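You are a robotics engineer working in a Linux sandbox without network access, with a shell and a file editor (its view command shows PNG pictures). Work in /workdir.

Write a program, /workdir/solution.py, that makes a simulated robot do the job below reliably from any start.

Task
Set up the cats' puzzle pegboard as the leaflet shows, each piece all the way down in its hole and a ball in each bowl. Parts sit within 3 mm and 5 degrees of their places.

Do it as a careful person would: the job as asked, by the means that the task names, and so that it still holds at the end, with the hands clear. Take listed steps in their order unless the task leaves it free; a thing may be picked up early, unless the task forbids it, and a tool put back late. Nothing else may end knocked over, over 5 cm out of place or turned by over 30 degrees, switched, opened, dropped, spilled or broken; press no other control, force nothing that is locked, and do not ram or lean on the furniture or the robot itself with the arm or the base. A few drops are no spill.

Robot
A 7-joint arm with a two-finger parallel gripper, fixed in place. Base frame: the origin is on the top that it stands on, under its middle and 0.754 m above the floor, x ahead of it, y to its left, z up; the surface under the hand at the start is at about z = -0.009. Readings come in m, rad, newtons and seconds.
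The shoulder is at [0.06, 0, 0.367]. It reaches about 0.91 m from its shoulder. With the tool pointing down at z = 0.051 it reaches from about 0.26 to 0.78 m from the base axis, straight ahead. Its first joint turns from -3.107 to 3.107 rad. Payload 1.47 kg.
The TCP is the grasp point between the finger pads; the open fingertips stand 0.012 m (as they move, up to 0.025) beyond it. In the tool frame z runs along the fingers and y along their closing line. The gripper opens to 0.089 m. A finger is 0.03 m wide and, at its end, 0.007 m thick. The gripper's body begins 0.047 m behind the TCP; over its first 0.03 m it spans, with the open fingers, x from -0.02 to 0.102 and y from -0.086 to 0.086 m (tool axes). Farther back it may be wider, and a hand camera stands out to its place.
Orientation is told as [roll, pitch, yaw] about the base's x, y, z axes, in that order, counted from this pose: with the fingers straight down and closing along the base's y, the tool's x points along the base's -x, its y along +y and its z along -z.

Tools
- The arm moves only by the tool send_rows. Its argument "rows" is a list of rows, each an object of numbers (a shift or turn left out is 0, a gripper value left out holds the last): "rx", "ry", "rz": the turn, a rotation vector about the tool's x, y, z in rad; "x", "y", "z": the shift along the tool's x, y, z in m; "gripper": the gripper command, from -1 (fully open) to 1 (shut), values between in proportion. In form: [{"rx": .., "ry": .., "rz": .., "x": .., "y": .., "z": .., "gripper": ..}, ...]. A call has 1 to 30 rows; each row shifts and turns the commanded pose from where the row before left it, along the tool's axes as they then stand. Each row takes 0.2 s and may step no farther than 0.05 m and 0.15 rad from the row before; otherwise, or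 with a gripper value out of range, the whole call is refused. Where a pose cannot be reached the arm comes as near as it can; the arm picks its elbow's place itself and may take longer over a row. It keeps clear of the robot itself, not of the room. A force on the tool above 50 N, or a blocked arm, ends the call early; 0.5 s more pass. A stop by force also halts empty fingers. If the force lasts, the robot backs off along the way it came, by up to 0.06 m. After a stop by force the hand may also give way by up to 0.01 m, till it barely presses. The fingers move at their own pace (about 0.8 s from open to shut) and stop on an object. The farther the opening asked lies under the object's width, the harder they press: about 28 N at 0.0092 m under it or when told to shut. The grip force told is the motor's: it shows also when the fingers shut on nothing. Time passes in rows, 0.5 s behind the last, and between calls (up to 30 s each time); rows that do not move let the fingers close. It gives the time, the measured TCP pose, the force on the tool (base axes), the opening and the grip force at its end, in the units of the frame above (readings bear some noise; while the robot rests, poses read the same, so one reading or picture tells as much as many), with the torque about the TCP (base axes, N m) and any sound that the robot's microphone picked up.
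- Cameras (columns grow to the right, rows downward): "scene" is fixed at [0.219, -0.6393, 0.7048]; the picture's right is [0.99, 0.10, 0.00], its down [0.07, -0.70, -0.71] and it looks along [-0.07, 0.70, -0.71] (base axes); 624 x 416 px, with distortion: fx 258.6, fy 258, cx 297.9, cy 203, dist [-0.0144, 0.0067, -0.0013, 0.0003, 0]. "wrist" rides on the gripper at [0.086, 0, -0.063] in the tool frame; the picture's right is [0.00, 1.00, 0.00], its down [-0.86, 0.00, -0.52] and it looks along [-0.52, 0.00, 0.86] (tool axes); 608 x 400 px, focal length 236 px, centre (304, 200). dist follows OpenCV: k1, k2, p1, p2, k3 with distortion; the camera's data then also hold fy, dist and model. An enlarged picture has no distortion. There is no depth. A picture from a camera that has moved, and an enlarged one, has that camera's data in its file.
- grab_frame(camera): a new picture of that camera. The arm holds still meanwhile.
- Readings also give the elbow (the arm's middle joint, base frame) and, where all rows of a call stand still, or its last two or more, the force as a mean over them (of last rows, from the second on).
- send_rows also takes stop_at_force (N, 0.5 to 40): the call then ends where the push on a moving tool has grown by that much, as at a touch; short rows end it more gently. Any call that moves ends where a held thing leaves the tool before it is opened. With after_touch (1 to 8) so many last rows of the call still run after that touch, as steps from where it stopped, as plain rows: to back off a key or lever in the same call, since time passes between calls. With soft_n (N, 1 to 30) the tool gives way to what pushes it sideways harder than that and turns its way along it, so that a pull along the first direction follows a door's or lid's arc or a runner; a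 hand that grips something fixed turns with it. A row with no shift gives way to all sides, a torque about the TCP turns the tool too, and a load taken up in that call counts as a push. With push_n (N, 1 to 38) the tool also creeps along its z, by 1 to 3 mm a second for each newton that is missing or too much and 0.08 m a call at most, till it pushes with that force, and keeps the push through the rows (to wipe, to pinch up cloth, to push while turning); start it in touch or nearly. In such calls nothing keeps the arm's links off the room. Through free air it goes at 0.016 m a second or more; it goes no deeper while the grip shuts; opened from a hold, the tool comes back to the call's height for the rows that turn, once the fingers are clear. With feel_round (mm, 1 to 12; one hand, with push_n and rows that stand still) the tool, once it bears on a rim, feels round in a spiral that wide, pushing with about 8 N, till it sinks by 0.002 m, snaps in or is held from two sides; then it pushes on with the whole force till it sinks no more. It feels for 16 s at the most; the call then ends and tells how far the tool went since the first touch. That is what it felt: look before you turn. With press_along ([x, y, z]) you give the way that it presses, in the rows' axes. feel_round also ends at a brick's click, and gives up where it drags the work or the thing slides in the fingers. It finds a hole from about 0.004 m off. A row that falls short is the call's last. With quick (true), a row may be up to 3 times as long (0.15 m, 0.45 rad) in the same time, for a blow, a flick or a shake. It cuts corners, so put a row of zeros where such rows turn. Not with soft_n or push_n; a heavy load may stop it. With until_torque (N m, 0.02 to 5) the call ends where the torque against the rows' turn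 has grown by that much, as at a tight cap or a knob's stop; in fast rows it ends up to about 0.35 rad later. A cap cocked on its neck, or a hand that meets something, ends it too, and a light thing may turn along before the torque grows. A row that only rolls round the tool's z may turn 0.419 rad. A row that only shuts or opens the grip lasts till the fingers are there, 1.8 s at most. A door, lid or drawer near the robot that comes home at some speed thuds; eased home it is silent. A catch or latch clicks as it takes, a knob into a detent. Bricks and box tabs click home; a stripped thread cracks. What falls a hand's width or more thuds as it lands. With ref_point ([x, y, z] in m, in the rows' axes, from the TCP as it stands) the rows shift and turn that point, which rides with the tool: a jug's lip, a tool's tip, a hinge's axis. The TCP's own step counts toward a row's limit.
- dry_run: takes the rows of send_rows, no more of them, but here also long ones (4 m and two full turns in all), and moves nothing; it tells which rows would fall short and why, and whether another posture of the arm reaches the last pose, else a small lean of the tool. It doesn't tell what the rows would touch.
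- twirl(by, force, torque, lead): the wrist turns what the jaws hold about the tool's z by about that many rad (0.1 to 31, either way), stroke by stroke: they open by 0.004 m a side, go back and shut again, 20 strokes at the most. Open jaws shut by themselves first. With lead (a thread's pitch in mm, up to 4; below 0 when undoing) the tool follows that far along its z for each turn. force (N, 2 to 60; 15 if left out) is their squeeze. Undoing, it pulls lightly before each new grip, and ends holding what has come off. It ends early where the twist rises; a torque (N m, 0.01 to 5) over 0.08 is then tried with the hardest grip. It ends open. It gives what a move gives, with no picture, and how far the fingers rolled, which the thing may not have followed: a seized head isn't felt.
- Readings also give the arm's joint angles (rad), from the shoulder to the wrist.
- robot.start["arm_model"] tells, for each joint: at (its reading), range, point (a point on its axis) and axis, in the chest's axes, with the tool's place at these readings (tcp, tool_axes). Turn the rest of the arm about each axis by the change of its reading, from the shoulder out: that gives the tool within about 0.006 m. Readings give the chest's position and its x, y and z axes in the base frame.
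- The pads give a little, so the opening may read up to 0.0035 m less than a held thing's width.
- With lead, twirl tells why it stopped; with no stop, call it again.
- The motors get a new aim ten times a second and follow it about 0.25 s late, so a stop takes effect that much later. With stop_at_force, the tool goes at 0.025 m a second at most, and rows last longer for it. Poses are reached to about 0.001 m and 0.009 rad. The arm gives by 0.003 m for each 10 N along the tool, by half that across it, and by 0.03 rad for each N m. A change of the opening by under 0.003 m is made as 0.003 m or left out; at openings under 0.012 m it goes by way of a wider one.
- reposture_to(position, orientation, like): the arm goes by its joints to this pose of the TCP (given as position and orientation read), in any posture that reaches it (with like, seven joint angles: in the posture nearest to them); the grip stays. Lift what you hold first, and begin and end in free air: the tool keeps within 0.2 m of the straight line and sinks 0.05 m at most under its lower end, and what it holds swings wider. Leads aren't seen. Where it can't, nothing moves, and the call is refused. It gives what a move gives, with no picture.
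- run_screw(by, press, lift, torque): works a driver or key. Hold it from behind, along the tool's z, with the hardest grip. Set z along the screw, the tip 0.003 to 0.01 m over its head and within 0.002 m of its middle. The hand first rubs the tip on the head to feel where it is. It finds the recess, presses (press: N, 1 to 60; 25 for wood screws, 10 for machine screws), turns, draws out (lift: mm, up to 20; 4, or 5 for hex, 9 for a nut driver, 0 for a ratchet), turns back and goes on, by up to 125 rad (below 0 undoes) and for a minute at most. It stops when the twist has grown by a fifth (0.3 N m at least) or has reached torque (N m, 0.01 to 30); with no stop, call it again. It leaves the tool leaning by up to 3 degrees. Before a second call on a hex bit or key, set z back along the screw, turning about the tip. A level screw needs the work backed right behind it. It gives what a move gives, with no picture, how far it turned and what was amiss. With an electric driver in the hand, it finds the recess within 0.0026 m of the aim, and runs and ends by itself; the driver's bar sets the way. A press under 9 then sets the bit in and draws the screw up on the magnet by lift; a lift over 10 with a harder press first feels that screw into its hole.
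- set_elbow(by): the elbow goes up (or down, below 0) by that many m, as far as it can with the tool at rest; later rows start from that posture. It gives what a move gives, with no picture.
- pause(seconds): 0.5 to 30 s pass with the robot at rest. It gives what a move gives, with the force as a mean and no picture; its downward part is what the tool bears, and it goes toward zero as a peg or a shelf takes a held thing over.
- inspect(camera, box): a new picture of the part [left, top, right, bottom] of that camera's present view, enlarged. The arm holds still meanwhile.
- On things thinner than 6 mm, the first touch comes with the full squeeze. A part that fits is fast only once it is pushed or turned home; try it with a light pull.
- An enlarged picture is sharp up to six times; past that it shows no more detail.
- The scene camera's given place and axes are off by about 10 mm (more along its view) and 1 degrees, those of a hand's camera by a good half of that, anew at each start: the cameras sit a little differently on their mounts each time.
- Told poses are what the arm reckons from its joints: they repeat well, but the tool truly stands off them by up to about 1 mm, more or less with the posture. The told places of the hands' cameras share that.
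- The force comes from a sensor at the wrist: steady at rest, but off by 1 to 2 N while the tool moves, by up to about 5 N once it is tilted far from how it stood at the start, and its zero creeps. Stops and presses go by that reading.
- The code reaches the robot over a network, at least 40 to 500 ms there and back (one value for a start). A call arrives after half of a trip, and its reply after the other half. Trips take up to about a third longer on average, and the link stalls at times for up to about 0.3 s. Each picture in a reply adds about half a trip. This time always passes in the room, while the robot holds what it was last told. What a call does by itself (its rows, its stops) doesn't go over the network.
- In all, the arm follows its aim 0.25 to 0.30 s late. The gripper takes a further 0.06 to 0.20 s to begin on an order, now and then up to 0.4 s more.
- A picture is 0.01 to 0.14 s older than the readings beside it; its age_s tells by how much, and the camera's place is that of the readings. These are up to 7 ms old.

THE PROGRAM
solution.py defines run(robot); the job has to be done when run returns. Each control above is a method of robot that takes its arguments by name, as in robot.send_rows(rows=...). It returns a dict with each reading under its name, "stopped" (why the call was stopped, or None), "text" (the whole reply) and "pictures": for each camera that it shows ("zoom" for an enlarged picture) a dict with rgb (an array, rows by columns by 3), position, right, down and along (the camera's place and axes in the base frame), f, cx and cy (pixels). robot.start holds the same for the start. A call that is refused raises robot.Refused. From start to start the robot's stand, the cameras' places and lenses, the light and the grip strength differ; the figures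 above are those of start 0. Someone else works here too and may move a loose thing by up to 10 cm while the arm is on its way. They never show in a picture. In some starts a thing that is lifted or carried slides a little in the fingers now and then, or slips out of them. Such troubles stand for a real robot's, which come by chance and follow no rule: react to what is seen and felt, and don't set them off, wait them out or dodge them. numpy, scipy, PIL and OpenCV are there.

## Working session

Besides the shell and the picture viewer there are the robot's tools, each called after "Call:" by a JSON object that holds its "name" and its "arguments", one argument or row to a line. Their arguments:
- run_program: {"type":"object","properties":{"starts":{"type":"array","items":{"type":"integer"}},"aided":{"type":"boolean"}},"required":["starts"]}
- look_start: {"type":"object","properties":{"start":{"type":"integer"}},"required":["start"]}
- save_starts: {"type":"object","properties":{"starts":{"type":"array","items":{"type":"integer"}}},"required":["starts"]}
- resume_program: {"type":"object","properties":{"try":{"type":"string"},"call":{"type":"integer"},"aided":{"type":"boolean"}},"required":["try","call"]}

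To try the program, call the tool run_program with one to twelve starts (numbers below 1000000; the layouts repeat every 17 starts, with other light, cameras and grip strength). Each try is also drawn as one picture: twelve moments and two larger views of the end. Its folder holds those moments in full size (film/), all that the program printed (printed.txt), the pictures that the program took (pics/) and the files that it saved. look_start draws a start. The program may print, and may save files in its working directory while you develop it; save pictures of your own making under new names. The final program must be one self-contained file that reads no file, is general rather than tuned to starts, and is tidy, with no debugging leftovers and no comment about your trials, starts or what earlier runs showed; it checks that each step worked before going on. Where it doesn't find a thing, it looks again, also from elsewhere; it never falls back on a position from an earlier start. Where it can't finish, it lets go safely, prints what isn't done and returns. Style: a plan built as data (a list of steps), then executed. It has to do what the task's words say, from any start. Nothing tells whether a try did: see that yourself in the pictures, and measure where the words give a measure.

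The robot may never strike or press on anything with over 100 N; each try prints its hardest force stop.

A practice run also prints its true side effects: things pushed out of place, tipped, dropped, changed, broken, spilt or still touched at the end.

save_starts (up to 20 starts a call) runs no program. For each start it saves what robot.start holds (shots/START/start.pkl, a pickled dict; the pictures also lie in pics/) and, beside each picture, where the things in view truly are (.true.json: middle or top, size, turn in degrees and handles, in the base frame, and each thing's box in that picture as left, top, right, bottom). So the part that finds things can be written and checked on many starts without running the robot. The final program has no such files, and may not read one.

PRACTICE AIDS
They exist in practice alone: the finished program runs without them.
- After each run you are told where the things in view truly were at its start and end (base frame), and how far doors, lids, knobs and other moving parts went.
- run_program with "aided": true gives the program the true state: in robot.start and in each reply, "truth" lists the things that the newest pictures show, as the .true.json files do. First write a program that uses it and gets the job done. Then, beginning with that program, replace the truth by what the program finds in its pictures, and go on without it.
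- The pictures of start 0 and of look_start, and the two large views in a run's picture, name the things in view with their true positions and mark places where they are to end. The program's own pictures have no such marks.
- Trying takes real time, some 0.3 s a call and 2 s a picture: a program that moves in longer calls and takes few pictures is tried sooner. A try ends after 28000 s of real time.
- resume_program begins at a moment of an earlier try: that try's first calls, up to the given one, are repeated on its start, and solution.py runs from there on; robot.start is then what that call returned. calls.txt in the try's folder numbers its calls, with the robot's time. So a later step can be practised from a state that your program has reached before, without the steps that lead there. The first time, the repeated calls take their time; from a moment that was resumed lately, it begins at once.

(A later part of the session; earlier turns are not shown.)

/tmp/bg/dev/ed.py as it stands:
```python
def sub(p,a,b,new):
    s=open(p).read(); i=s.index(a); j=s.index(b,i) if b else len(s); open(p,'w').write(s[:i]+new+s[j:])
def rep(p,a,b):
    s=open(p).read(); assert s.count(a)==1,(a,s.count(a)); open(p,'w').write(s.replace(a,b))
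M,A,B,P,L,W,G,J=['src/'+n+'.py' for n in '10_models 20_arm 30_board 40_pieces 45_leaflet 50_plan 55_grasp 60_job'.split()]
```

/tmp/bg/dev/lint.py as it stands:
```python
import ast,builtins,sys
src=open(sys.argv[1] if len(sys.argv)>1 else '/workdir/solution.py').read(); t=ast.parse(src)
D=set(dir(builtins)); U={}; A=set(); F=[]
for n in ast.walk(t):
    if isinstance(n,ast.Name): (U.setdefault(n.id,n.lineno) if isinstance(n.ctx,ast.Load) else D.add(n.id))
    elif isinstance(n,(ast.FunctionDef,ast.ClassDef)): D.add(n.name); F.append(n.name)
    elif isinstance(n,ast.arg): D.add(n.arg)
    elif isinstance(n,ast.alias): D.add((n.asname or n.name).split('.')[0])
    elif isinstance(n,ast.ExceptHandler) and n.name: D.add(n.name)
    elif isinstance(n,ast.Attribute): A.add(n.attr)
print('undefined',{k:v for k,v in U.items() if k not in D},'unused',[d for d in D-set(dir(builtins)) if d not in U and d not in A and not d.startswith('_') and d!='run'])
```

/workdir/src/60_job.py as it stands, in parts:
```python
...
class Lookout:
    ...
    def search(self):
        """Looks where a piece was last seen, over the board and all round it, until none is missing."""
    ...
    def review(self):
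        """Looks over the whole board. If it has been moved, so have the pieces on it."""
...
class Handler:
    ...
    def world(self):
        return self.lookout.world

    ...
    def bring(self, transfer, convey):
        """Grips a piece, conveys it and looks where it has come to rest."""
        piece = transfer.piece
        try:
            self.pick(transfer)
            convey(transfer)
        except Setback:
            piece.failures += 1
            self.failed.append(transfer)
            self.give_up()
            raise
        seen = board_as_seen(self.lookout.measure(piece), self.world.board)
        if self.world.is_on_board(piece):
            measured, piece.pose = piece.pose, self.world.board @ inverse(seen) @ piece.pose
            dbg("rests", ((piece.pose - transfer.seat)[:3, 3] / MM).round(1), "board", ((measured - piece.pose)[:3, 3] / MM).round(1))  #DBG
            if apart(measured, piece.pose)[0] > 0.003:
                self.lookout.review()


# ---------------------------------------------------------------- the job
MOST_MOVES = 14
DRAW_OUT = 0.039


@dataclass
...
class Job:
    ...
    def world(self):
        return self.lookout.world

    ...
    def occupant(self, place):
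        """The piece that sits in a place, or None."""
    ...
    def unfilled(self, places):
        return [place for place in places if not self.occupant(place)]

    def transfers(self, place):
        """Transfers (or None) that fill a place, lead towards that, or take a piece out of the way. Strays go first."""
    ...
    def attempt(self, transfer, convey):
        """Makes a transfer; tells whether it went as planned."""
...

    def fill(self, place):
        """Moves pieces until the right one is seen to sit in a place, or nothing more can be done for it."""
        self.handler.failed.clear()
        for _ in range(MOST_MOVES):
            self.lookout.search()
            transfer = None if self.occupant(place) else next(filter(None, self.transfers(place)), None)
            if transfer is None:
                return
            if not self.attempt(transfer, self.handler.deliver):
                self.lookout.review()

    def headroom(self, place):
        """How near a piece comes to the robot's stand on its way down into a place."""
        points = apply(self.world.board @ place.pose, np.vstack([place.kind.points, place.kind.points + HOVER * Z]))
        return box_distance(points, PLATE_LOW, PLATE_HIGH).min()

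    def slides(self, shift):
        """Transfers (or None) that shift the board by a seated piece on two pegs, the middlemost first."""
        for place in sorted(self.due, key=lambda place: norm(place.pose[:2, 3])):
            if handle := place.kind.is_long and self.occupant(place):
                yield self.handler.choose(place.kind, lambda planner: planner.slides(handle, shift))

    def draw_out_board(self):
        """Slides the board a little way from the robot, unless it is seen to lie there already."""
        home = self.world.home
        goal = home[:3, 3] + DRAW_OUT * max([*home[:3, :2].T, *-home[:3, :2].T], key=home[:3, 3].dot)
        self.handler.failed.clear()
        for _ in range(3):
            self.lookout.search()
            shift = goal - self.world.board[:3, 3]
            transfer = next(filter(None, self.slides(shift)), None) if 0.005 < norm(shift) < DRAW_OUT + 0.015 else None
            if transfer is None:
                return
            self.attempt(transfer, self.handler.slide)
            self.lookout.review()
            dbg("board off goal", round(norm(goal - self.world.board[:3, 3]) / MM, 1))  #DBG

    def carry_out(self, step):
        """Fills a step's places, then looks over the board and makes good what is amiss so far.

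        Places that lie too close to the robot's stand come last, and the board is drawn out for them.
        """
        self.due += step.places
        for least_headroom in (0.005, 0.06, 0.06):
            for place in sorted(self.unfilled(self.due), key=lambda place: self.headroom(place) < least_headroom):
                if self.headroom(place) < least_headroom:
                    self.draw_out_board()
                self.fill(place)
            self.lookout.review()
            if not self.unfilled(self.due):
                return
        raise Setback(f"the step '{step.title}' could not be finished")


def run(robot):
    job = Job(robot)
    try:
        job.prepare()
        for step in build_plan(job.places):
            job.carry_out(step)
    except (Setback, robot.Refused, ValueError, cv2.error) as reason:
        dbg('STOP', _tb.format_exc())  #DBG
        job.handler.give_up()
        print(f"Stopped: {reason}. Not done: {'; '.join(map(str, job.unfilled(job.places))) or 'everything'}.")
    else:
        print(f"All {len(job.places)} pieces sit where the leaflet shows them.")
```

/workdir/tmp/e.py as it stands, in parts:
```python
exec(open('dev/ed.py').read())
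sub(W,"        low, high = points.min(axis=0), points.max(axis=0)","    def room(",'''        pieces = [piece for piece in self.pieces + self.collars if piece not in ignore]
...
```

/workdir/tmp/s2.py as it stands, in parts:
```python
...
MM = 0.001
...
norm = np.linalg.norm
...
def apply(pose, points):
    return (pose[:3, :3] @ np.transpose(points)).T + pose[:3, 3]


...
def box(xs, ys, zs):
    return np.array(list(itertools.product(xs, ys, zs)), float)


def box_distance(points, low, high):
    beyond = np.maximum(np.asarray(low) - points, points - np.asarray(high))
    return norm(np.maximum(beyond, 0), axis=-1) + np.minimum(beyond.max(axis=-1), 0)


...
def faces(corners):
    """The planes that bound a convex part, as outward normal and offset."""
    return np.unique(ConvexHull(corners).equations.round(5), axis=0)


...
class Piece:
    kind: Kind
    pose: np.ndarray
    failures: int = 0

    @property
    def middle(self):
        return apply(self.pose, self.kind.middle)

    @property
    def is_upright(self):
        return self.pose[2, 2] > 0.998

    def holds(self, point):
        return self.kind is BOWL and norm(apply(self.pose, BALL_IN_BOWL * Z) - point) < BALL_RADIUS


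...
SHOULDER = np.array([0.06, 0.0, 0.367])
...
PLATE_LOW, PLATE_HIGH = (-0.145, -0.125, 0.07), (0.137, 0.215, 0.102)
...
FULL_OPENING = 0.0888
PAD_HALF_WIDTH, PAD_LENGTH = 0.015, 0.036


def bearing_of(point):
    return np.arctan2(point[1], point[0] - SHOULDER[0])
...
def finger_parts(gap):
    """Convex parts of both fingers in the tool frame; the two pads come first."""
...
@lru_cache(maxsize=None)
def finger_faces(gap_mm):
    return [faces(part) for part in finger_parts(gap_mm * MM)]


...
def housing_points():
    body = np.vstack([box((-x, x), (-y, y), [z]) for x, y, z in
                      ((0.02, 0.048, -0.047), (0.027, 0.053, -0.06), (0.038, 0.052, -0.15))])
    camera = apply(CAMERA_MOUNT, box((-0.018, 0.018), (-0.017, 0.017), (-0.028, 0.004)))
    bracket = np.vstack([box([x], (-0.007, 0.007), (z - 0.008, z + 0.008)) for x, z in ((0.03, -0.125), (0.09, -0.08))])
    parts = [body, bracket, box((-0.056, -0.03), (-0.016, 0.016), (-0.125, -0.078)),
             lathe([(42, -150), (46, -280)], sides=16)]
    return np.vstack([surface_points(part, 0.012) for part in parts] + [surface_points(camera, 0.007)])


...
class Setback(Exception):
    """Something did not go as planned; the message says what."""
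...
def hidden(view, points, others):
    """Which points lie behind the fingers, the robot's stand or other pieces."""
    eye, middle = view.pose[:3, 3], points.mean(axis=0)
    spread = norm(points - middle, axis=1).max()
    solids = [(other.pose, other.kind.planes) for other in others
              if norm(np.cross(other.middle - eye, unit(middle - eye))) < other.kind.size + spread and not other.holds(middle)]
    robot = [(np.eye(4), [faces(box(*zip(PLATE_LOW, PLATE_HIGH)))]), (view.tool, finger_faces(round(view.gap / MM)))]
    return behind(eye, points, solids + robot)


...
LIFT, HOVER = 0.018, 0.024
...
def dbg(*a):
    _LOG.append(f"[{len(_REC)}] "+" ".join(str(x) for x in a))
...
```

View /workdir/tmp/m.png

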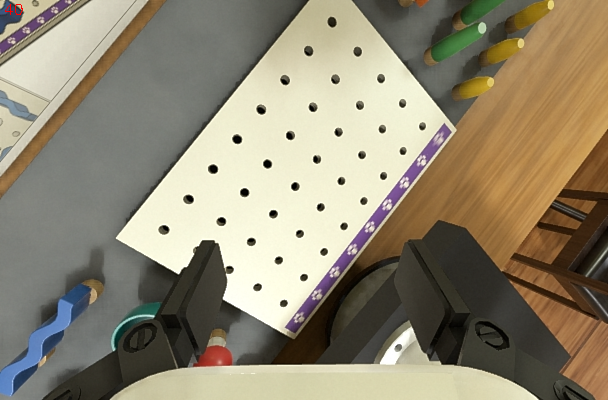

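```bash
cd /workdir && export OMP_NUM_THREADS=1 OPENBLAS_NUM_THREADS=1; python - <<'EOF'
exec(open('dev/ed.py').read())
rep(M,'''def finger_faces(gap_mm):
    return [faces(part) for part in finger_parts(gap_mm * MM)]''','''def gripper_faces(gap_mm):
    return [faces(part) for part in finger_parts(gap_mm * MM) + [GRIPPER_BODY]]''')
rep(M,'''    body = np.vstack([box((-x, x), (-y, y), [z]) for x, y, z in
                      ((0.02, 0.048, -0.047), (0.027, 0.053, -0.06), (0.038, 0.052, -0.15))])
''','')
rep(M,"parts = [body, bracket,","parts = [GRIPPER_BODY, bracket,")
rep(M,"PAD_HALF_WIDTH, PAD_LENGTH = 0.015, 0.036\n",'''PAD_HALF_WIDTH, PAD_LENGTH = 0.015, 0.036
GRIPPER_BODY = np.vstack([box((-x, x), (-y, y), [z]) for x, y, z in
                          ((0.02, 0.048, -0.047), (0.027, 0.053, -0.06), (0.038, 0.052, -0.15))])
''')
rep(P,"finger_faces(","gripper_faces(")
rep(P,"behind the fingers, the robot's stand","behind the gripper, the robot's stand")
rep(L,'''    kind: Kind
    pose: np.ndarray

    def __str__''','''    kind: Kind
    pose: np.ndarray
    tries: int = 0

    def __str__''')
rep(J,"DRAW_OUT = 0.039\n","DRAW_OUT = 0.039\nNO_ROOM, LITTLE_ROOM = 0.005, 0.045\n")
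sub(J,"    def fill(self, place):","    def slides(self, shift):",'''    def room_at(self, place):
        """How much room the robot's stand leaves a piece, and its column the hand, on the way down into a place."""
        seat, points = self.world.board @ place.pose, place.kind.points
        headroom = box_distance(apply(seat, np.vstack([points, points + HOVER * Z])), PLATE_LOW, PLATE_HIGH).min()
        return min(headroom, norm((seat[:3, 3] - SHOULDER)[:2]) - 0.155)

''')
rep(J,'''        self.handler.failed.clear()
        for _ in range(3):
            self.lookout.search()
            shift''','''        for _ in range(3):
            shift''')
rep(J,'''            self.lookout.review()
            dbg("board off goal"''','''            self.lookout.review()
            self.lookout.search()
            dbg("board off goal"''')
sub(J,"    def carry_out(self, step):","def run(robot):",'''    def fill(self, place):
        """Moves pieces until the right one is seen to sit in a place, or nothing more can be done for it.

        The board is drawn out where the robot leaves no room for that, or little room and the first try fails.
        """
        self.handler.failed.clear()
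        for _ in range(MOST_MOVES):
            self.lookout.search()
            if self.occupant(place):
                return
            if self.room_at(place) < (LITTLE_ROOM if place.tries else NO_ROOM):
                self.draw_out_board()
            place.tries += 1
            transfer = next(filter(None, self.transfers(place)), None)
            if transfer is None:
                return
            if not self.attempt(transfer, self.handler.deliver):
                self.lookout.review()

    def carry_out(self, step):
        """Fills a step's places, the cramped ones last; then looks over the board and makes good what is amiss so far."""
        self.due += sorted(step.places, key=lambda place: self.room_at(place) < LITTLE_ROOM)
        for _ in range(3):
            for place in self.unfilled(self.due):
                self.fill(place)
            self.lookout.review()
            if not self.unfilled(self.due):
                return
        raise Setback(f"the step '{step.title}' could not be finished")


''')
EOF
./mk.sh; python dev/lint.py; sed -n '/^class Job/,/^def run/p' src/60_job.py | sed -n 42,85p; (timeout 570 python dev/simjob.py "[0:20]" 0.025 > tmp/a.txt 2>&1 &  timeout 570 python dev/simjob.py "[20:39]" 0.025 > tmp/b.txt 2>&1; wait); cat tmp/a.txt tmp/b.txt | grep -E "SL|arc|wav|FAIL|Err" | cut -c1-220
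```

```text
undefined {} unused []

    def attempt(self, transfer, convey):
        """Makes a transfer; tells whether it went as planned."""
        try:
            self.handler.bring(transfer, convey)
        except Setback as setback:
            print(f"The {transfer.piece.kind.name}: {setback}.")
            return False
        return True

    def room_at(self, place):
        """How much room the robot's stand leaves a piece, and its column the hand, on the way down into a place."""
        seat, points = self.world.board @ place.pose, place.kind.points
        headroom = box_distance(apply(seat, np.vstack([points, points + HOVER * Z])), PLATE_LOW, PLATE_HIGH).min()
        return min(headroom, norm((seat[:3, 3] - SHOULDER)[:2]) - 0.155)

    def slides(self, shift):
        """Transfers (or None) that shift the board by a seated piece on two pegs, the middlemost first."""
        for place in sorted(self.due, key=lambda place: norm(place.pose[:2, 3])):
            if handle := place.kind.is_long and self.occupant(place):
                yield self.handler.choose(place.kind, lambda planner: planner.slides(handle, shift))

    def draw_out_board(self):
        """Slides the board a little way from the robot, unless it is seen to lie there already."""
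        home = self.world.home
        goal = home[:3, 3] + DRAW_OUT * max([*home[:3, :2].T, *-home[:3, :2].T], key=home[:3, 3].dot)
        for _ in range(3):
            shift = goal - self.world.board[:3, 3]
            transfer = next(filter(None, self.slides(shift)), None) if 0.005 < norm(shift) < DRAW_OUT + 0.015 else None
            if transfer is None:
                return
            self.attempt(transfer, self.handler.slide)
            self.lookout.review()
            self.lookout.search()
            dbg("board off goal", round(norm(goal - self.world.board[:3, 3]) / MM, 1))  #DBG

    def fill(self, place):
        """Moves pieces until the right one is seen to sit in a place, or nothing more can be done for it.

        The board is drawn out where the robot leaves no room for that, or little room and the first try fails.
        """
        self.handler.failed.clear()
        for _ in range(MOST_MOVES):
            self.lookout.search()
0 16s n16  0.288SL-wav:0.3@0 0.234arc:0.9@30
1 5s n16  0.469wav:0.9@20 0.446paw:1.1@40 0.592rat:0.9@32
171 12s n16  0.285SL-wav:0.3@0 0.234arc:0.9@30 0.318sho:0.9@10
2 13s n16  0.286SL-wav:0.3@0 0.350sho:0.9@20
3 8s n16  0.245wav:1.4@20
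208 5s n16  0.273SL-wav:0.6@0
328 5s n16  0.293SL-wav:0.3@0
379 14s n16  0.290SL-wav:0.3@0 0.347sho:0.9@20
7 7s n16  0.281SL-wav:0.4@0 0.221wav:1.1@20
314 8s n16  0.261SL-wav:1.1@0 0.241arc:1.0@30
366 18s n16  0.284SL-wav:0.3@0 0.231arc:0.9@20
10 6s n16  0.271SL-wav:0.7@0 0.242wav:1.1@30
215 3s n16  0.235wav:0.4@0 0.272SL-wav:0.7@0
368 7s n16  0.275SL-wav:0.5@0 0.244wav:1.1@30
12 10s n16  0.236arc:1.2@20
182 8s n16  0.277SL-wav:0.4@0 0.241wav:1.1@30
318 11s n16  0.286SL-wav:0.3@0 0.347sho:1.0@20
200 3s n16  0.271SL-wav:0.8@0
14 12s n16  0.260arc:1.0@20
15 6s n16  0.301SL-wav:0.3@0 0.232arc:0.5@20
1018 3s n16  0.280SL-wav:0.4@0 0.235wav:0.4@0
203 3s n16  0.275SL-wav:0.6@0
356 7s n16  0.494wav:1.1@20 0.436paw:2.0@45 0.598rat:1.2@32
```

Call:
{"name": "run_program", "arguments": {
  "starts": [2,208,215,318,10,7,182,1018,12,14,3,314],
  "aided": true
}}

```text
start 2: the program ran to its end; ended at 670 s after 419 calls; force stops 0; side effects: none; picture: runs/036_start2/film.png
truly, at the start (base frame, m): wavy rib middle [0.407, 0.359, 0.025], turned -94.0 degrees; wavy rib middle [0.368, -0.199, 0.025], turned -94.0 degrees; short cone middle [0.172, -0.126, 0.027], turned -94.0 degrees; short cone middle [0.168, -0.186, 0.027], turned -94.0 degrees; short cone middle [0.164, -0.245, 0.027], turned -94.0 degrees; paw bowl middle [0.333, 0.312, 0.028], turned -94.0 degrees; paw bowl middle [0.293, 0.391, 0.028], turned -94.0 degrees; paw bowl middle [0.344, 0.464, 0.028], turned -94.0 degrees; arched tunnel middle [0.303, -0.195, 0.035], turned -94.0 degrees; tall cone middle [0.235, -0.13, 0.039], turned -94.0 degrees; tall cone middle [0.231, -0.19, 0.039], turned -94.0 degrees; tall cone middle [0.227, -0.25, 0.039], turned -94.0 degrees; toadstool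 peg middle [0.258, 0.314, 0.035], turned -94.0 degrees; rattle ball middle [0.2, 0.348, 0.021], turned -94.0 degrees; rattle ball middle [0.205, 0.41, 0.021], turned -94.0 degrees; rattle ball middle [0.209, 0.472, 0.021], turned -94.0 degrees
truly, at the end (base frame, m): wavy rib middle [0.257, 0.193, 0.029], turned -97.0 degrees; wavy rib middle [0.328, 0.104, 0.029], turned -6.0 degrees; short cone middle [0.308, -0.054, 0.031], turned -58.0 degrees; short cone middle [0.318, 0.025, 0.031], turned -59.0 degrees; short cone middle [0.362, 0.06, 0.031], turned 59.0 degrees; paw bowl middle [0.411, 0.134, 0.032], turned -122.0 degrees; paw bowl middle [0.341, 0.223, 0.032], turned -114.0 degrees; paw bowl middle [0.42, 0.214, 0.032], turned -121.0 degrees; arched tunnel middle [0.234, -0.006, 0.039], turned -97.0 degrees; tall cone middle [0.388, -0.064, 0.043], turned -68.0 degrees; tall cone middle [0.353, -0.019, 0.043], turned -20.0 degrees; tall cone middle [0.397, 0.016, 0.043], turned -35.0 degrees; toadstool peg middle [0.332, 0.144, 0.039], turned -79.0 degrees; rattle ball middle [0.341, 0.223, 0.04], turned -85.0 degrees; rattle ball middle [0.42, 0.214, 0.04], turned 162.0 degrees; rattle ball middle [0.411, 0.134, 0.04], turned -132.0 degrees
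[419] PRINT All 16 pieces sit where the leaflet shows them.

start 208: the program ran to its end; ended at 706 s after 421 calls; force stops 0; side effects: none; picture: runs/036_start208/film.png
truly, at the start (base frame, m): wavy rib middle [0.399, 0.29, 0.028], turned -95.0 degrees; wavy rib middle [0.35, -0.268, 0.028], turned -95.0 degrees; short cone middle [0.156, -0.191, 0.03], turned -95.0 degrees; short cone middle [0.151, -0.251, 0.03], turned -95.0 degrees; short cone middle [0.146, -0.311, 0.03], turned -95.0 degrees; paw bowl middle [0.325, 0.244, 0.031], turned -95.0 degrees; paw bowl middle [0.287, 0.324, 0.031], turned -95.0 degrees; paw bowl middle [0.338, 0.395, 0.031], turned -95.0 degrees; arched tunnel middle [0.286, -0.263, 0.038], turned -95.0 degrees; tall cone middle [0.219, -0.197, 0.042], turned -95.0 degrees; tall cone middle [0.214, -0.256, 0.042], turned -95.0 degrees; tall cone middle [0.209, -0.316, 0.042], turned -95.0 degrees; toadstool peg middle [0.25, 0.247, 0.038], turned -95.0 degrees; rattle ball middle [0.193, 0.283, 0.025], turned -95.0 degrees; rattle ball middle [0.198, 0.344, 0.025], turned -95.0 degrees; rattle ball middle [0.203, 0.406, 0.025], turned -95.0 degrees
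truly, at the end (base frame, m): wavy rib middle [0.32, 0.037, 0.033], turned 174.0 degrees; wavy rib middle [0.249, 0.125, 0.033], turned 84.0 degrees; short cone middle [0.302, -0.122, 0.035], turned -59.0 degrees; short cone middle [0.355, -0.007, 0.035], turned -101.0 degrees; short cone middle [0.311, -0.043, 0.035], turned -17.0 degrees; paw bowl middle [0.333, 0.156, 0.036], turned -108.0 degrees; paw bowl middle [0.412, 0.147, 0.036], turned -127.0 degrees; paw bowl middle [0.404, 0.068, 0.036], turned -123.0 degrees; arched tunnel middle [0.227, -0.074, 0.043], turned -96.0 degrees; tall cone middle [0.381, -0.131, 0.047], turned -35.0 degrees; tall cone middle [0.346, -0.087, 0.047], turned -68.0 degrees; tall cone middle [0.391, -0.051, 0.047], turned -24.0 degrees; toadstool peg middle [0.324, 0.076, 0.043], turned -71.0 degrees; rattle ball middle [0.412, 0.147, 0.044], turned 164.0 degrees; rattle ball middle [0.333, 0.156, 0.044], turned -135.0 degrees; rattle ball middle [0.404, 0.068, 0.044], turned -150.0 degrees
[421] PRINT All 16 pieces sit where the leaflet shows them.

start 215: the program ran to its end; ended at 656 s after 412 calls; force stops 0; side effects: none; picture: runs/036_start215/film.png
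truly, at the start (base frame, m): wavy rib middle [0.425, 0.237, 0.021], turned -101.0 degrees; wavy rib middle [0.321, -0.313, 0.021], turned -101.0 degrees; short cone middle [0.136, -0.217, 0.023], turned -101.0 degrees; short cone middle [0.124, -0.276, 0.023], turned -101.0 degrees; short cone middle [0.113, -0.335, 0.023], turned -101.0 degrees; paw bowl middle [0.347, 0.199, 0.024], turned -101.0 degrees; paw bowl middle [0.317, 0.282, 0.024], turned -101.0 degrees; paw bowl middle [0.375, 0.349, 0.024], turned -101.0 degrees; arched tunnel middle [0.257, -0.301, 0.031], turned -101.0 degrees; tall cone middle [0.197, -0.228, 0.035], turned -101.0 degrees; tall cone middle [0.186, -0.287, 0.035], turned -101.0 degrees; tall cone middle [0.175, -0.346, 0.035], turned -101.0 degrees; toadstool peg middle [0.272, 0.21, 0.031], turned -101.0 degrees; rattle ball middle [0.219, 0.251, 0.017], turned -101.0 degrees; rattle ball middle [0.231, 0.312, 0.017], turned -101.0 degrees; rattle ball middle [0.242, 0.373, 0.017], turned -101.0 degrees
truly, at the end (base frame, m): wavy rib middle [0.319, -0.006, 0.025], turned 168.0 degrees; wavy rib middle [0.256, 0.088, 0.025], turned 78.0 degrees; short cone middle [0.349, -0.054, 0.027], turned -100.0 degrees; short cone middle [0.303, -0.085, 0.027], turned -43.0 degrees; short cone middle [0.287, -0.164, 0.027], turned -41.0 degrees; paw bowl middle [0.342, 0.111, 0.028], turned -115.0 degrees; paw bowl middle [0.421, 0.095, 0.028], turned -134.0 degrees; paw bowl middle [0.405, 0.016, 0.028], turned -161.0 degrees; arched tunnel middle [0.216, -0.108, 0.035], turned -101.0 degrees; tall cone middle [0.334, -0.132, 0.039], turned -68.0 degrees; tall cone middle [0.364, -0.179, 0.039], turned -65.0 degrees; tall cone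 middle [0.381, -0.101, 0.039], turned -61.0 degrees; toadstool peg middle [0.326, 0.032, 0.035], turned -79.0 degrees; rattle ball middle [0.342, 0.111, 0.036], turned -137.0 degrees; rattle ball middle [0.421, 0.095, 0.036], turned -107.0 degrees; rattle ball middle [0.405, 0.016, 0.036], turned -162.0 degrees
[412] PRINT All 16 pieces sit where the leaflet shows them.

start 318: the program ran to its end; ended at 645 s after 422 calls; force stops 0; side effects: none; picture: runs/036_start318/film.png
truly, at the start (base frame, m): wavy rib middle [0.42, 0.352, 0.021], turned -97.0 degrees; wavy rib middle [0.352, -0.204, 0.021], turned -97.0 degrees; short cone middle [0.161, -0.12, 0.023], turned -97.0 degrees; short cone middle [0.154, -0.18, 0.023], turned -97.0 degrees; short cone middle [0.147, -0.239, 0.023], turned -97.0 degrees; paw bowl middle [0.344, 0.309, 0.024], turned -97.0 degrees; paw bowl middle [0.308, 0.39, 0.024], turned -97.0 degrees; paw bowl middle [0.362, 0.46, 0.024], turned -97.0 degrees; arched tunnel middle [0.288, -0.196, 0.031], turned -97.0 degrees; tall cone middle [0.224, -0.128, 0.035], turned -97.0 degrees; tall cone middle [0.216, -0.187, 0.035], turned -97.0 degrees; tall cone middle [0.209, -0.247, 0.035], turned -97.0 degrees; toadstool peg middle [0.269, 0.315, 0.031], turned -97.0 degrees; rattle ball middle [0.213, 0.352, 0.017], turned -97.0 degrees; rattle ball middle [0.221, 0.414, 0.017], turned -97.0 degrees; rattle ball middle [0.228, 0.475, 0.017], turned -97.0 degrees
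truly, at the end (base frame, m): wavy rib middle [0.263, 0.192, 0.025], turned -98.0 degrees; wavy rib middle [0.332, 0.102, 0.025], turned -8.0 degrees; short cone middle [0.31, -0.057, 0.027], turned -75.0 degrees; short cone middle [0.32, 0.022, 0.027], turned -60.0 degrees; short cone middle [0.366, 0.057, 0.027], turned 44.0 degrees; paw bowl middle [0.428, 0.21, 0.028], turned -114.0 degrees; paw bowl middle [0.348, 0.22, 0.028], turned -117.0 degrees; paw bowl middle [0.417, 0.13, 0.028], turned -127.0 degrees; arched tunnel middle [0.236, -0.007, 0.035], turned -98.0 degrees; tall cone middle [0.39, -0.068, 0.039], turned -86.0 degrees; tall cone middle [0.4, 0.012, 0.039], turned -15.0 degrees; tall cone middle [0.355, -0.023, 0.039], turned -61.0 degrees; toadstool peg middle [0.337, 0.141, 0.035], turned -67.0 degrees; rattle ball middle [0.348, 0.22, 0.036], turned -126.0 degrees; rattle ball middle [0.428, 0.21, 0.036], turned -142.0 degrees; rattle ball middle [0.417, 0.13, 0.036], turned -143.0 degrees
[422] PRINT All 16 pieces sit where the leaflet shows them.

start 10: the program ran to its end; ended at 720 s after 476 calls; force stops 0; side effects: none; picture: runs/036_start10/film.png
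truly, at the start (base frame, m): wavy rib middle [0.355, 0.215, 0.02], turned -86.0 degrees; wavy rib middle [0.392, -0.344, 0.02], turned -86.0 degrees; short cone middle [0.188, -0.297, 0.022], turned -86.0 degrees; short cone middle [0.192, -0.357, 0.022], turned -86.0 degrees; short cone middle [0.196, -0.417, 0.022], turned -86.0 degrees; paw bowl middle [0.289, 0.158, 0.023], turned -86.0 degrees; paw bowl middle [0.239, 0.231, 0.023], turned -86.0 degrees; paw bowl middle [0.279, 0.31, 0.023], turned -86.0 degrees; arched tunnel middle [0.327, -0.348, 0.03], turned -86.0 degrees; tall cone middle [0.251, -0.293, 0.034], turned -86.0 degrees; tall cone middle [0.255, -0.353, 0.034], turned -86.0 degrees; tall cone middle [0.259, -0.413, 0.034], turned -86.0 degrees; toadstool peg middle [0.214, 0.15, 0.03], turned -86.0 degrees; rattle ball middle [0.152, 0.176, 0.017], turned -86.0 degrees; rattle ball middle [0.148, 0.238, 0.017], turned -86.0 degrees; rattle ball middle [0.144, 0.3, 0.017], turned -86.0 degrees
truly, at the end (base frame, m): wavy rib middle [0.312, -0.048, 0.025], turned -180.0 degrees; wavy rib middle [0.231, 0.031, 0.025], turned 91.0 degrees; short cone middle [0.352, -0.088, 0.027], turned -67.0 degrees; short cone middle [0.313, -0.208, 0.027], turned -41.0 degrees; short cone middle [0.312, -0.128, 0.027], turned -58.0 degrees; paw bowl middle [0.311, 0.071, 0.028], turned -106.0 degrees; paw bowl middle [0.391, 0.072, 0.028], turned -126.0 degrees; paw bowl middle [0.392, -0.008, 0.028], turned -146.0 degrees; arched tunnel middle [0.233, -0.169, 0.035], turned -90.0 degrees; tall cone middle [0.392, -0.127, 0.039], turned -51.0 degrees; tall cone middle [0.393, -0.207, 0.039], turned -72.0 degrees; tall cone middle [0.353, -0.168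, 0.039], turned -7.0 degrees; toadstool peg middle [0.311, -0.008, 0.035], turned -38.0 degrees; rattle ball middle [0.392, -0.008, 0.036], turned -90.0 degrees; rattle ball middle [0.391, 0.072, 0.036], turned -104.0 degrees; rattle ball middle [0.311, 0.071, 0.036], turned -158.0 degrees
[119] PRINT The wavy rib: the fingers met something on their way to it.
[476] PRINT All 16 pieces sit where the leaflet shows them.

start 7: the program ran to its end; ended at 704 s after 441 calls; force stops 0; side effects: none; picture: runs/036_start7/film.png
truly, at the start (base frame, m): wavy rib middle [0.41, 0.097, 0.022], turned -104.0 degrees; wavy rib middle [0.272, -0.446, 0.022], turned -104.0 degrees; short cone middle [0.093, -0.339, 0.024], turned -104.0 degrees; short cone middle [0.078, -0.397, 0.024], turned -104.0 degrees; short cone middle [0.063, -0.455, 0.024], turned -104.0 degrees; paw bowl middle [0.329, 0.063, 0.025], turned -104.0 degrees; paw bowl middle [0.304, 0.148, 0.025], turned -104.0 degrees; paw bowl middle [0.367, 0.211, 0.025], turned -104.0 degrees; arched tunnel middle [0.209, -0.43, 0.032], turned -104.0 degrees; tall cone middle [0.154, -0.354, 0.036], turned -104.0 degrees; tall cone middle [0.139, -0.412, 0.036], turned -104.0 degrees; tall cone middle [0.124, -0.471, 0.036], turned -104.0 degrees; toadstool peg middle [0.256, 0.079, 0.032], turned -104.0 degrees; rattle ball middle [0.205, 0.123, 0.018], turned -104.0 degrees; rattle ball middle [0.22, 0.183, 0.018], turned -104.0 degrees; rattle ball middle [0.236, 0.243, 0.018], turned -104.0 degrees
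truly, at the end (base frame, m): wavy rib middle [0.233, -0.043, 0.026], turned 75.0 degrees; wavy rib middle [0.29, -0.141, 0.026], turned -15.0 degrees; short cone middle [0.248, -0.296, 0.028], turned -33.0 degrees; short cone middle [0.269, -0.218, 0.028], turned -48.0 degrees; short cone middle [0.318, -0.19, 0.028], turned -80.0 degrees; paw bowl middle [0.377, -0.123, 0.029], turned -139.0 degrees; paw bowl middle [0.32, -0.025, 0.029], turned -141.0 degrees; paw bowl middle [0.398, -0.046, 0.029], turned -148.0 degrees; arched tunnel middle [0.181, -0.236, 0.036], turned -105.0 degrees; tall cone middle [0.298, -0.267, 0.04], turned -32.0 degrees; tall cone middle [0.347, -0.239, 0.04], turned -67.0 degrees; tall cone middle [0.325, -0.316, 0.04], turned -87.0 degrees; toadstool peg middle [0.3, -0.103, 0.036], turned 136.0 degrees; rattle ball middle [0.377, -0.123, 0.037], turned -178.0 degrees; rattle ball middle [0.398, -0.046, 0.037], turned -53.0 degrees; rattle ball middle [0.32, -0.025, 0.037], turned -164.0 degrees
[441] PRINT All 16 pieces sit where the leaflet shows them.

start 182: the program ran to its end; ended at 948 s after 607 calls; force stops 0; side effects: none; picture: runs/036_start182/film.png
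truly, at the start (base frame, m): wavy rib middle [0.396, 0.154, 0.027], turned -97.0 degrees; wavy rib middle [0.328, -0.402, 0.027], turned -97.0 degrees; short cone middle [0.137, -0.319, 0.029], turned -97.0 degrees; short cone middle [0.13, -0.378, 0.029], turned -97.0 degrees; short cone middle [0.123, -0.438, 0.029], turned -97.0 degrees; paw bowl middle [0.32, 0.11, 0.03], turned -97.0 degrees; paw bowl middle [0.284, 0.191, 0.03], turned -97.0 degrees; paw bowl middle [0.338, 0.261, 0.03], turned -97.0 degrees; arched tunnel middle [0.264, -0.394, 0.037], turned -97.0 degrees; tall cone middle [0.2, -0.326, 0.041], turned -97.0 degrees; tall cone middle [0.192, -0.386, 0.041], turned -97.0 degrees; tall cone middle [0.185, -0.445, 0.041], turned -97.0 degrees; toadstool peg middle [0.245, 0.116, 0.037], turned -97.0 degrees; rattle ball middle [0.189, 0.153, 0.024], turned -97.0 degrees; rattle ball middle [0.197, 0.215, 0.024], turned -97.0 degrees; rattle ball middle [0.204, 0.277, 0.024], turned -97.0 degrees
truly, at the end (base frame, m): wavy rib middle [0.305, -0.096, 0.032], turned 174.0 degrees; wavy rib middle [0.234, -0.009, 0.032], turned 84.0 degrees; short cone middle [0.297, -0.176, 0.034], turned -43.0 degrees; short cone middle [0.341, -0.14, 0.034], turned -75.0 degrees; short cone middle [0.289, -0.255, 0.034], turned -49.0 degrees; paw bowl middle [0.398, 0.014, 0.035], turned -117.0 degrees; paw bowl middle [0.318, 0.023, 0.035], turned -132.0 degrees; paw bowl middle [0.39, -0.065, 0.035], turned -121.0 degrees; arched tunnel middle [0.213, -0.207, 0.042], turned -96.0 degrees; tall cone middle [0.333, -0.22, 0.046], turned -72.0 degrees; tall cone middle [0.376, -0.184, 0.046], turned -72.0 degrees; tall cone middle [0.368, -0.264, 0.046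], turned -49.0 degrees; toadstool peg middle [0.31, -0.057, 0.042], turned 144.0 degrees; rattle ball middle [0.39, -0.065, 0.043], turned -92.0 degrees; rattle ball middle [0.398, 0.014, 0.043], turned -147.0 degrees; rattle ball middle [0.318, 0.023, 0.043], turned -154.0 degrees
[320] PRINT The tall cone: it is not in the fingers.
[607] PRINT All 16 pieces sit where the leaflet shows them.

start 1018: the program ran to its end; ended at 637 s after 444 calls; force stops 0; side effects: none; picture: runs/036_start1018/film.png
truly, at the start (base frame, m): wavy rib middle [0.409, 0.278, 0.024], turned -95.0 degrees; wavy rib middle [0.357, -0.28, 0.024], turned -95.0 degrees; short cone middle [0.163, -0.201, 0.026], turned -95.0 degrees; short cone middle [0.158, -0.261, 0.026], turned -95.0 degrees; short cone middle [0.152, -0.321, 0.026], turned -95.0 degrees; paw bowl middle [0.335, 0.232, 0.027], turned -95.0 degrees; paw bowl middle [0.297, 0.312, 0.027], turned -95.0 degrees; paw bowl middle [0.349, 0.384, 0.027], turned -95.0 degrees; arched tunnel middle [0.292, -0.274, 0.034], turned -95.0 degrees; tall cone middle [0.226, -0.207, 0.038], turned -95.0 degrees; tall cone middle [0.22, -0.267, 0.038], turned -95.0 degrees; tall cone middle [0.215, -0.327, 0.038], turned -95.0 degrees; toadstool peg middle [0.26, 0.237, 0.034], turned -95.0 degrees; rattle ball middle [0.203, 0.272, 0.02], turned -95.0 degrees; rattle ball middle [0.209, 0.334, 0.02], turned -95.0 degrees; rattle ball middle [0.215, 0.396, 0.02], turned -95.0 degrees
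truly, at the end (base frame, m): wavy rib middle [0.322, 0.026, 0.029], turned 175.0 degrees; wavy rib middle [0.25, 0.112, 0.029], turned 85.0 degrees; short cone middle [0.308, -0.134, 0.031], turned -30.0 degrees; short cone middle [0.359, -0.018, 0.031], turned -89.0 degrees; short cone middle [0.315, -0.054, 0.031], turned -19.0 degrees; paw bowl middle [0.333, 0.144, 0.032], turned -107.0 degrees; paw bowl middle [0.412, 0.138, 0.032], turned -126.0 degrees; paw bowl middle [0.406, 0.058, 0.032], turned -154.0 degrees; arched tunnel middle [0.232, -0.087, 0.039], turned -95.0 degrees; tall cone middle [0.388, -0.141, 0.043], turned -98.0 degrees; tall cone middle [0.352, -0.098, 0.043], turned -70.0 degrees; tall cone middle [0.395, -0.061, 0.043], turned -26.0 degrees; toadstool peg middle [0.325, 0.065, 0.039], turned -72.0 degrees; rattle ball middle [0.333, 0.144, 0.04], turned 161.0 degrees; rattle ball middle [0.412, 0.138, 0.04], turned -109.0 degrees; rattle ball middle [0.406, 0.058, 0.04], turned -154.0 degrees
[444] PRINT All 16 pieces sit where the leaflet shows them.

start 12: the program ran to its end; ended at 803 s after 497 calls; force stops 0; side effects: none; picture: runs/036_start12/film.png
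truly, at the start (base frame, m): wavy rib middle [0.408, 0.253, 0.023], turned -97.0 degrees; wavy rib middle [0.34, -0.303, 0.023], turned -97.0 degrees; short cone middle [0.149, -0.219, 0.025], turned -97.0 degrees; short cone middle [0.142, -0.279, 0.025], turned -97.0 degrees; short cone middle [0.135, -0.339, 0.025], turned -97.0 degrees; paw bowl middle [0.332, 0.21, 0.026], turned -97.0 degrees; paw bowl middle [0.296, 0.291, 0.026], turned -97.0 degrees; paw bowl middle [0.35, 0.361, 0.026], turned -97.0 degrees; arched tunnel middle [0.276, -0.295, 0.033], turned -97.0 degrees; tall cone middle [0.212, -0.227, 0.037], turned -97.0 degrees; tall cone middle [0.204, -0.287, 0.037], turned -97.0 degrees; tall cone middle [0.197, -0.346, 0.037], turned -97.0 degrees; toadstool peg middle [0.257, 0.216, 0.033], turned -97.0 degrees; rattle ball middle [0.201, 0.253, 0.019], turned -97.0 degrees; rattle ball middle [0.209, 0.314, 0.019], turned -97.0 degrees; rattle ball middle [0.216, 0.376, 0.019], turned -97.0 degrees
truly, at the end (base frame, m): wavy rib middle [0.316, 0.003, 0.027], turned 172.0 degrees; wavy rib middle [0.248, 0.093, 0.027], turned 82.0 degrees; short cone middle [0.305, -0.076, 0.029], turned -47.0 degrees; short cone middle [0.295, -0.155, 0.029], turned -27.0 degrees; short cone middle [0.35, -0.041, 0.029], turned -72.0 degrees; paw bowl middle [0.401, 0.032, 0.03], turned -113.0 degrees; paw bowl middle [0.333, 0.122, 0.03], turned -122.0 degrees; paw bowl middle [0.412, 0.112, 0.03], turned -130.0 degrees; arched tunnel middle [0.22, -0.105, 0.037], turned -98.0 degrees; tall cone middle [0.384, -0.087, 0.041], turned -48.0 degrees; tall cone middle [0.34, -0.121, 0.041], turned -25.0 degrees; tall cone middle [0.374, -0.166, 0.041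], turned -57.0 degrees; toadstool peg middle [0.321, 0.043, 0.037], turned -75.0 degrees; rattle ball middle [0.412, 0.112, 0.038], turned -141.0 degrees; rattle ball middle [0.401, 0.032, 0.038], turned -136.0 degrees; rattle ball middle [0.333, 0.122, 0.038], turned -140.0 degrees
[110] PRINT The wavy rib: it is not in the fingers.
[497] PRINT All 16 pieces sit where the leaflet shows them.

start 14: the program ran to its end; ended at 817 s after 483 calls; force stops 0; side effects: none; picture: runs/036_start14/film.png
truly, at the start (base frame, m): wavy rib middle [0.428, 0.208, 0.021], turned -102.0 degrees; wavy rib middle [0.311, -0.339, 0.021], turned -102.0 degrees; short cone middle [0.128, -0.239, 0.023], turned -102.0 degrees; short cone middle [0.116, -0.297, 0.023], turned -102.0 degrees; short cone middle [0.103, -0.356, 0.023], turned -102.0 degrees; paw bowl middle [0.349, 0.172, 0.024], turned -102.0 degrees; paw bowl middle [0.321, 0.256, 0.024], turned -102.0 degrees; paw bowl middle [0.381, 0.321, 0.024], turned -102.0 degrees; arched tunnel middle [0.248, -0.326, 0.031], turned -102.0 degrees; tall cone middle [0.19, -0.252, 0.035], turned -102.0 degrees; tall cone middle [0.177, -0.311, 0.035], turned -102.0 degrees; tall cone middle [0.165, -0.369, 0.035], turned -102.0 degrees; toadstool peg middle [0.275, 0.185, 0.031], turned -102.0 degrees; rattle ball middle [0.223, 0.227, 0.017], turned -102.0 degrees; rattle ball middle [0.236, 0.287, 0.017], turned -102.0 degrees; rattle ball middle [0.249, 0.348, 0.017], turned -102.0 degrees
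truly, at the end (base frame, m): wavy rib middle [0.315, -0.033, 0.025], turned 168.0 degrees; wavy rib middle [0.253, 0.061, 0.025], turned 79.0 degrees; short cone middle [0.284, -0.19, 0.027], turned -24.0 degrees; short cone middle [0.347, -0.08, 0.027], turned -84.0 degrees; short cone middle [0.3, -0.112, 0.027], turned -59.0 degrees; paw bowl middle [0.402, -0.01, 0.028], turned -119.0 degrees; paw bowl middle [0.339, 0.084, 0.028], turned -129.0 degrees; paw bowl middle [0.418, 0.068, 0.028], turned -135.0 degrees; arched tunnel middle [0.213, -0.135, 0.035], turned -102.0 degrees; tall cone middle [0.377, -0.128, 0.039], turned -47.0 degrees; tall cone middle [0.33, -0.159, 0.039], turned -65.0 degrees; tall cone middle [0.361, -0.206, 0.039], turned -47.0 degrees; toadstool peg middle [0.323, 0.006, 0.035], turned -69.0 degrees; rattle ball middle [0.339, 0.084, 0.036], turned -140.0 degrees; rattle ball middle [0.402, -0.01, 0.036], turned -156.0 degrees; rattle ball middle [0.418, 0.068, 0.036], turned -152.0 degrees
[88] PRINT The arched tunnel: it is not in the fingers.
[483] PRINT All 16 pieces sit where the leaflet shows them.

start 3: the program ran to its end; ended at 819 s after 478 calls; force stops 0; side effects: none; picture: runs/036_start3/film.png
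truly, at the start (base frame, m): wavy rib middle [0.383, 0.281, 0.021], turned -91.0 degrees; wavy rib middle [0.376, -0.279, 0.021], turned -91.0 degrees; short cone middle [0.177, -0.216, 0.023], turned -91.0 degrees; short cone middle [0.176, -0.276, 0.023], turned -91.0 degrees; short cone middle [0.175, -0.336, 0.023], turned -91.0 degrees; paw bowl middle [0.312, 0.23, 0.024], turned -91.0 degrees; paw bowl middle [0.268, 0.307, 0.024], turned -91.0 degrees; paw bowl middle [0.314, 0.382, 0.024], turned -91.0 degrees; arched tunnel middle [0.311, -0.278, 0.031], turned -91.0 degrees; tall cone middle [0.24, -0.217, 0.035], turned -91.0 degrees; tall cone middle [0.239, -0.277, 0.035], turned -91.0 degrees; tall cone middle [0.238, -0.337, 0.035], turned -91.0 degrees; toadstool peg middle [0.237, 0.228, 0.031], turned -91.0 degrees; rattle ball middle [0.178, 0.259, 0.017], turned -91.0 degrees; rattle ball middle [0.179, 0.321, 0.017], turned -91.0 degrees; rattle ball middle [0.179, 0.383, 0.017], turned -91.0 degrees
truly, at the end (base frame, m): wavy rib middle [0.28, 0.022, 0.025], turned 179.0 degrees; wavy rib middle [0.201, 0.104, 0.025], turned 89.0 degrees; short cone middle [0.277, -0.138, 0.027], turned -1.0 degrees; short cone middle [0.279, -0.058, 0.027], turned -54.0 degrees; short cone middle [0.319, -0.018, 0.027], turned -83.0 degrees; paw bowl middle [0.282, 0.142, 0.028], turned -100.0 degrees; paw bowl middle [0.361, 0.141, 0.028], turned -121.0 degrees; paw bowl middle [0.36, 0.061, 0.028], turned -120.0 degrees; arched tunnel middle [0.198, -0.096, 0.035], turned -91.0 degrees; tall cone middle [0.317, -0.098, 0.039], turned -61.0 degrees; tall cone middle [0.358, -0.059, 0.039], turned -45.0 degrees; tall cone middle [0.357, -0.139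, 0.039], turned -38.0 degrees; toadstool peg middle [0.28, 0.062, 0.035], turned -68.0 degrees; rattle ball middle [0.282, 0.142, 0.036], turned -124.0 degrees; rattle ball middle [0.361, 0.141, 0.036], turned -118.0 degrees; rattle ball middle [0.36, 0.061, 0.036], turned -169.0 degrees
[478] PRINT All 16 pieces sit where the leaflet shows them.

start 314: the program ran to its end; ended at 691 s after 423 calls; force stops 0; side effects: none; picture: runs/036_start314/film.png
truly, at the start (base frame, m): wavy rib middle [0.4, 0.291, 0.021], turned -98.0 degrees; wavy rib middle [0.319, -0.263, 0.021], turned -98.0 degrees; short cone middle [0.13, -0.175, 0.023], turned -98.0 degrees; short cone middle [0.121, -0.234, 0.023], turned -98.0 degrees; short cone middle [0.112, -0.293, 0.023], turned -98.0 degrees; paw bowl middle [0.324, 0.25, 0.024], turned -98.0 degrees; paw bowl middle [0.29, 0.331, 0.024], turned -98.0 degrees; paw bowl middle [0.346, 0.4, 0.024], turned -98.0 degrees; arched tunnel middle [0.255, -0.254, 0.031], turned -98.0 degrees; tall cone middle [0.192, -0.184, 0.035], turned -98.0 degrees; tall cone middle [0.183, -0.243, 0.035], turned -98.0 degrees; tall cone middle [0.175, -0.303, 0.035], turned -98.0 degrees; toadstool peg middle [0.249, 0.258, 0.031], turned -98.0 degrees; rattle ball middle [0.194, 0.296, 0.017], turned -98.0 degrees; rattle ball middle [0.203, 0.357, 0.017], turned -98.0 degrees; rattle ball middle [0.212, 0.419, 0.017], turned -98.0 degrees
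truly, at the end (base frame, m): wavy rib middle [0.302, 0.043, 0.025], turned 172.0 degrees; wavy rib middle [0.234, 0.133, 0.025], turned 82.0 degrees; short cone middle [0.28, -0.116, 0.027], turned -43.0 degrees; short cone middle [0.291, -0.037, 0.027], turned 27.0 degrees; short cone middle [0.336, -0.003, 0.027], turned -79.0 degrees; paw bowl middle [0.319, 0.161, 0.028], turned -111.0 degrees; paw bowl middle [0.398, 0.15, 0.028], turned -130.0 degrees; paw bowl middle [0.387, 0.071, 0.028], turned -140.0 degrees; arched tunnel middle [0.206, -0.065, 0.035], turned 82.0 degrees; tall cone middle [0.359, -0.127, 0.039], turned -53.0 degrees; tall cone middle [0.37, -0.048, 0.039], turned -29.0 degrees; tall cone middle [0.325, -0.081, 0.039], turned -62.0 degrees; toadstool peg middle [0.308, 0.082, 0.035], turned -73.0 degrees; rattle ball middle [0.319, 0.161, 0.036], turned -60.0 degrees; rattle ball middle [0.398, 0.15, 0.036], turned -85.0 degrees; rattle ball middle [0.387, 0.071, 0.036], turned -168.0 degrees
[423] PRINT All 16 pieces sit where the leaflet shows them.
```

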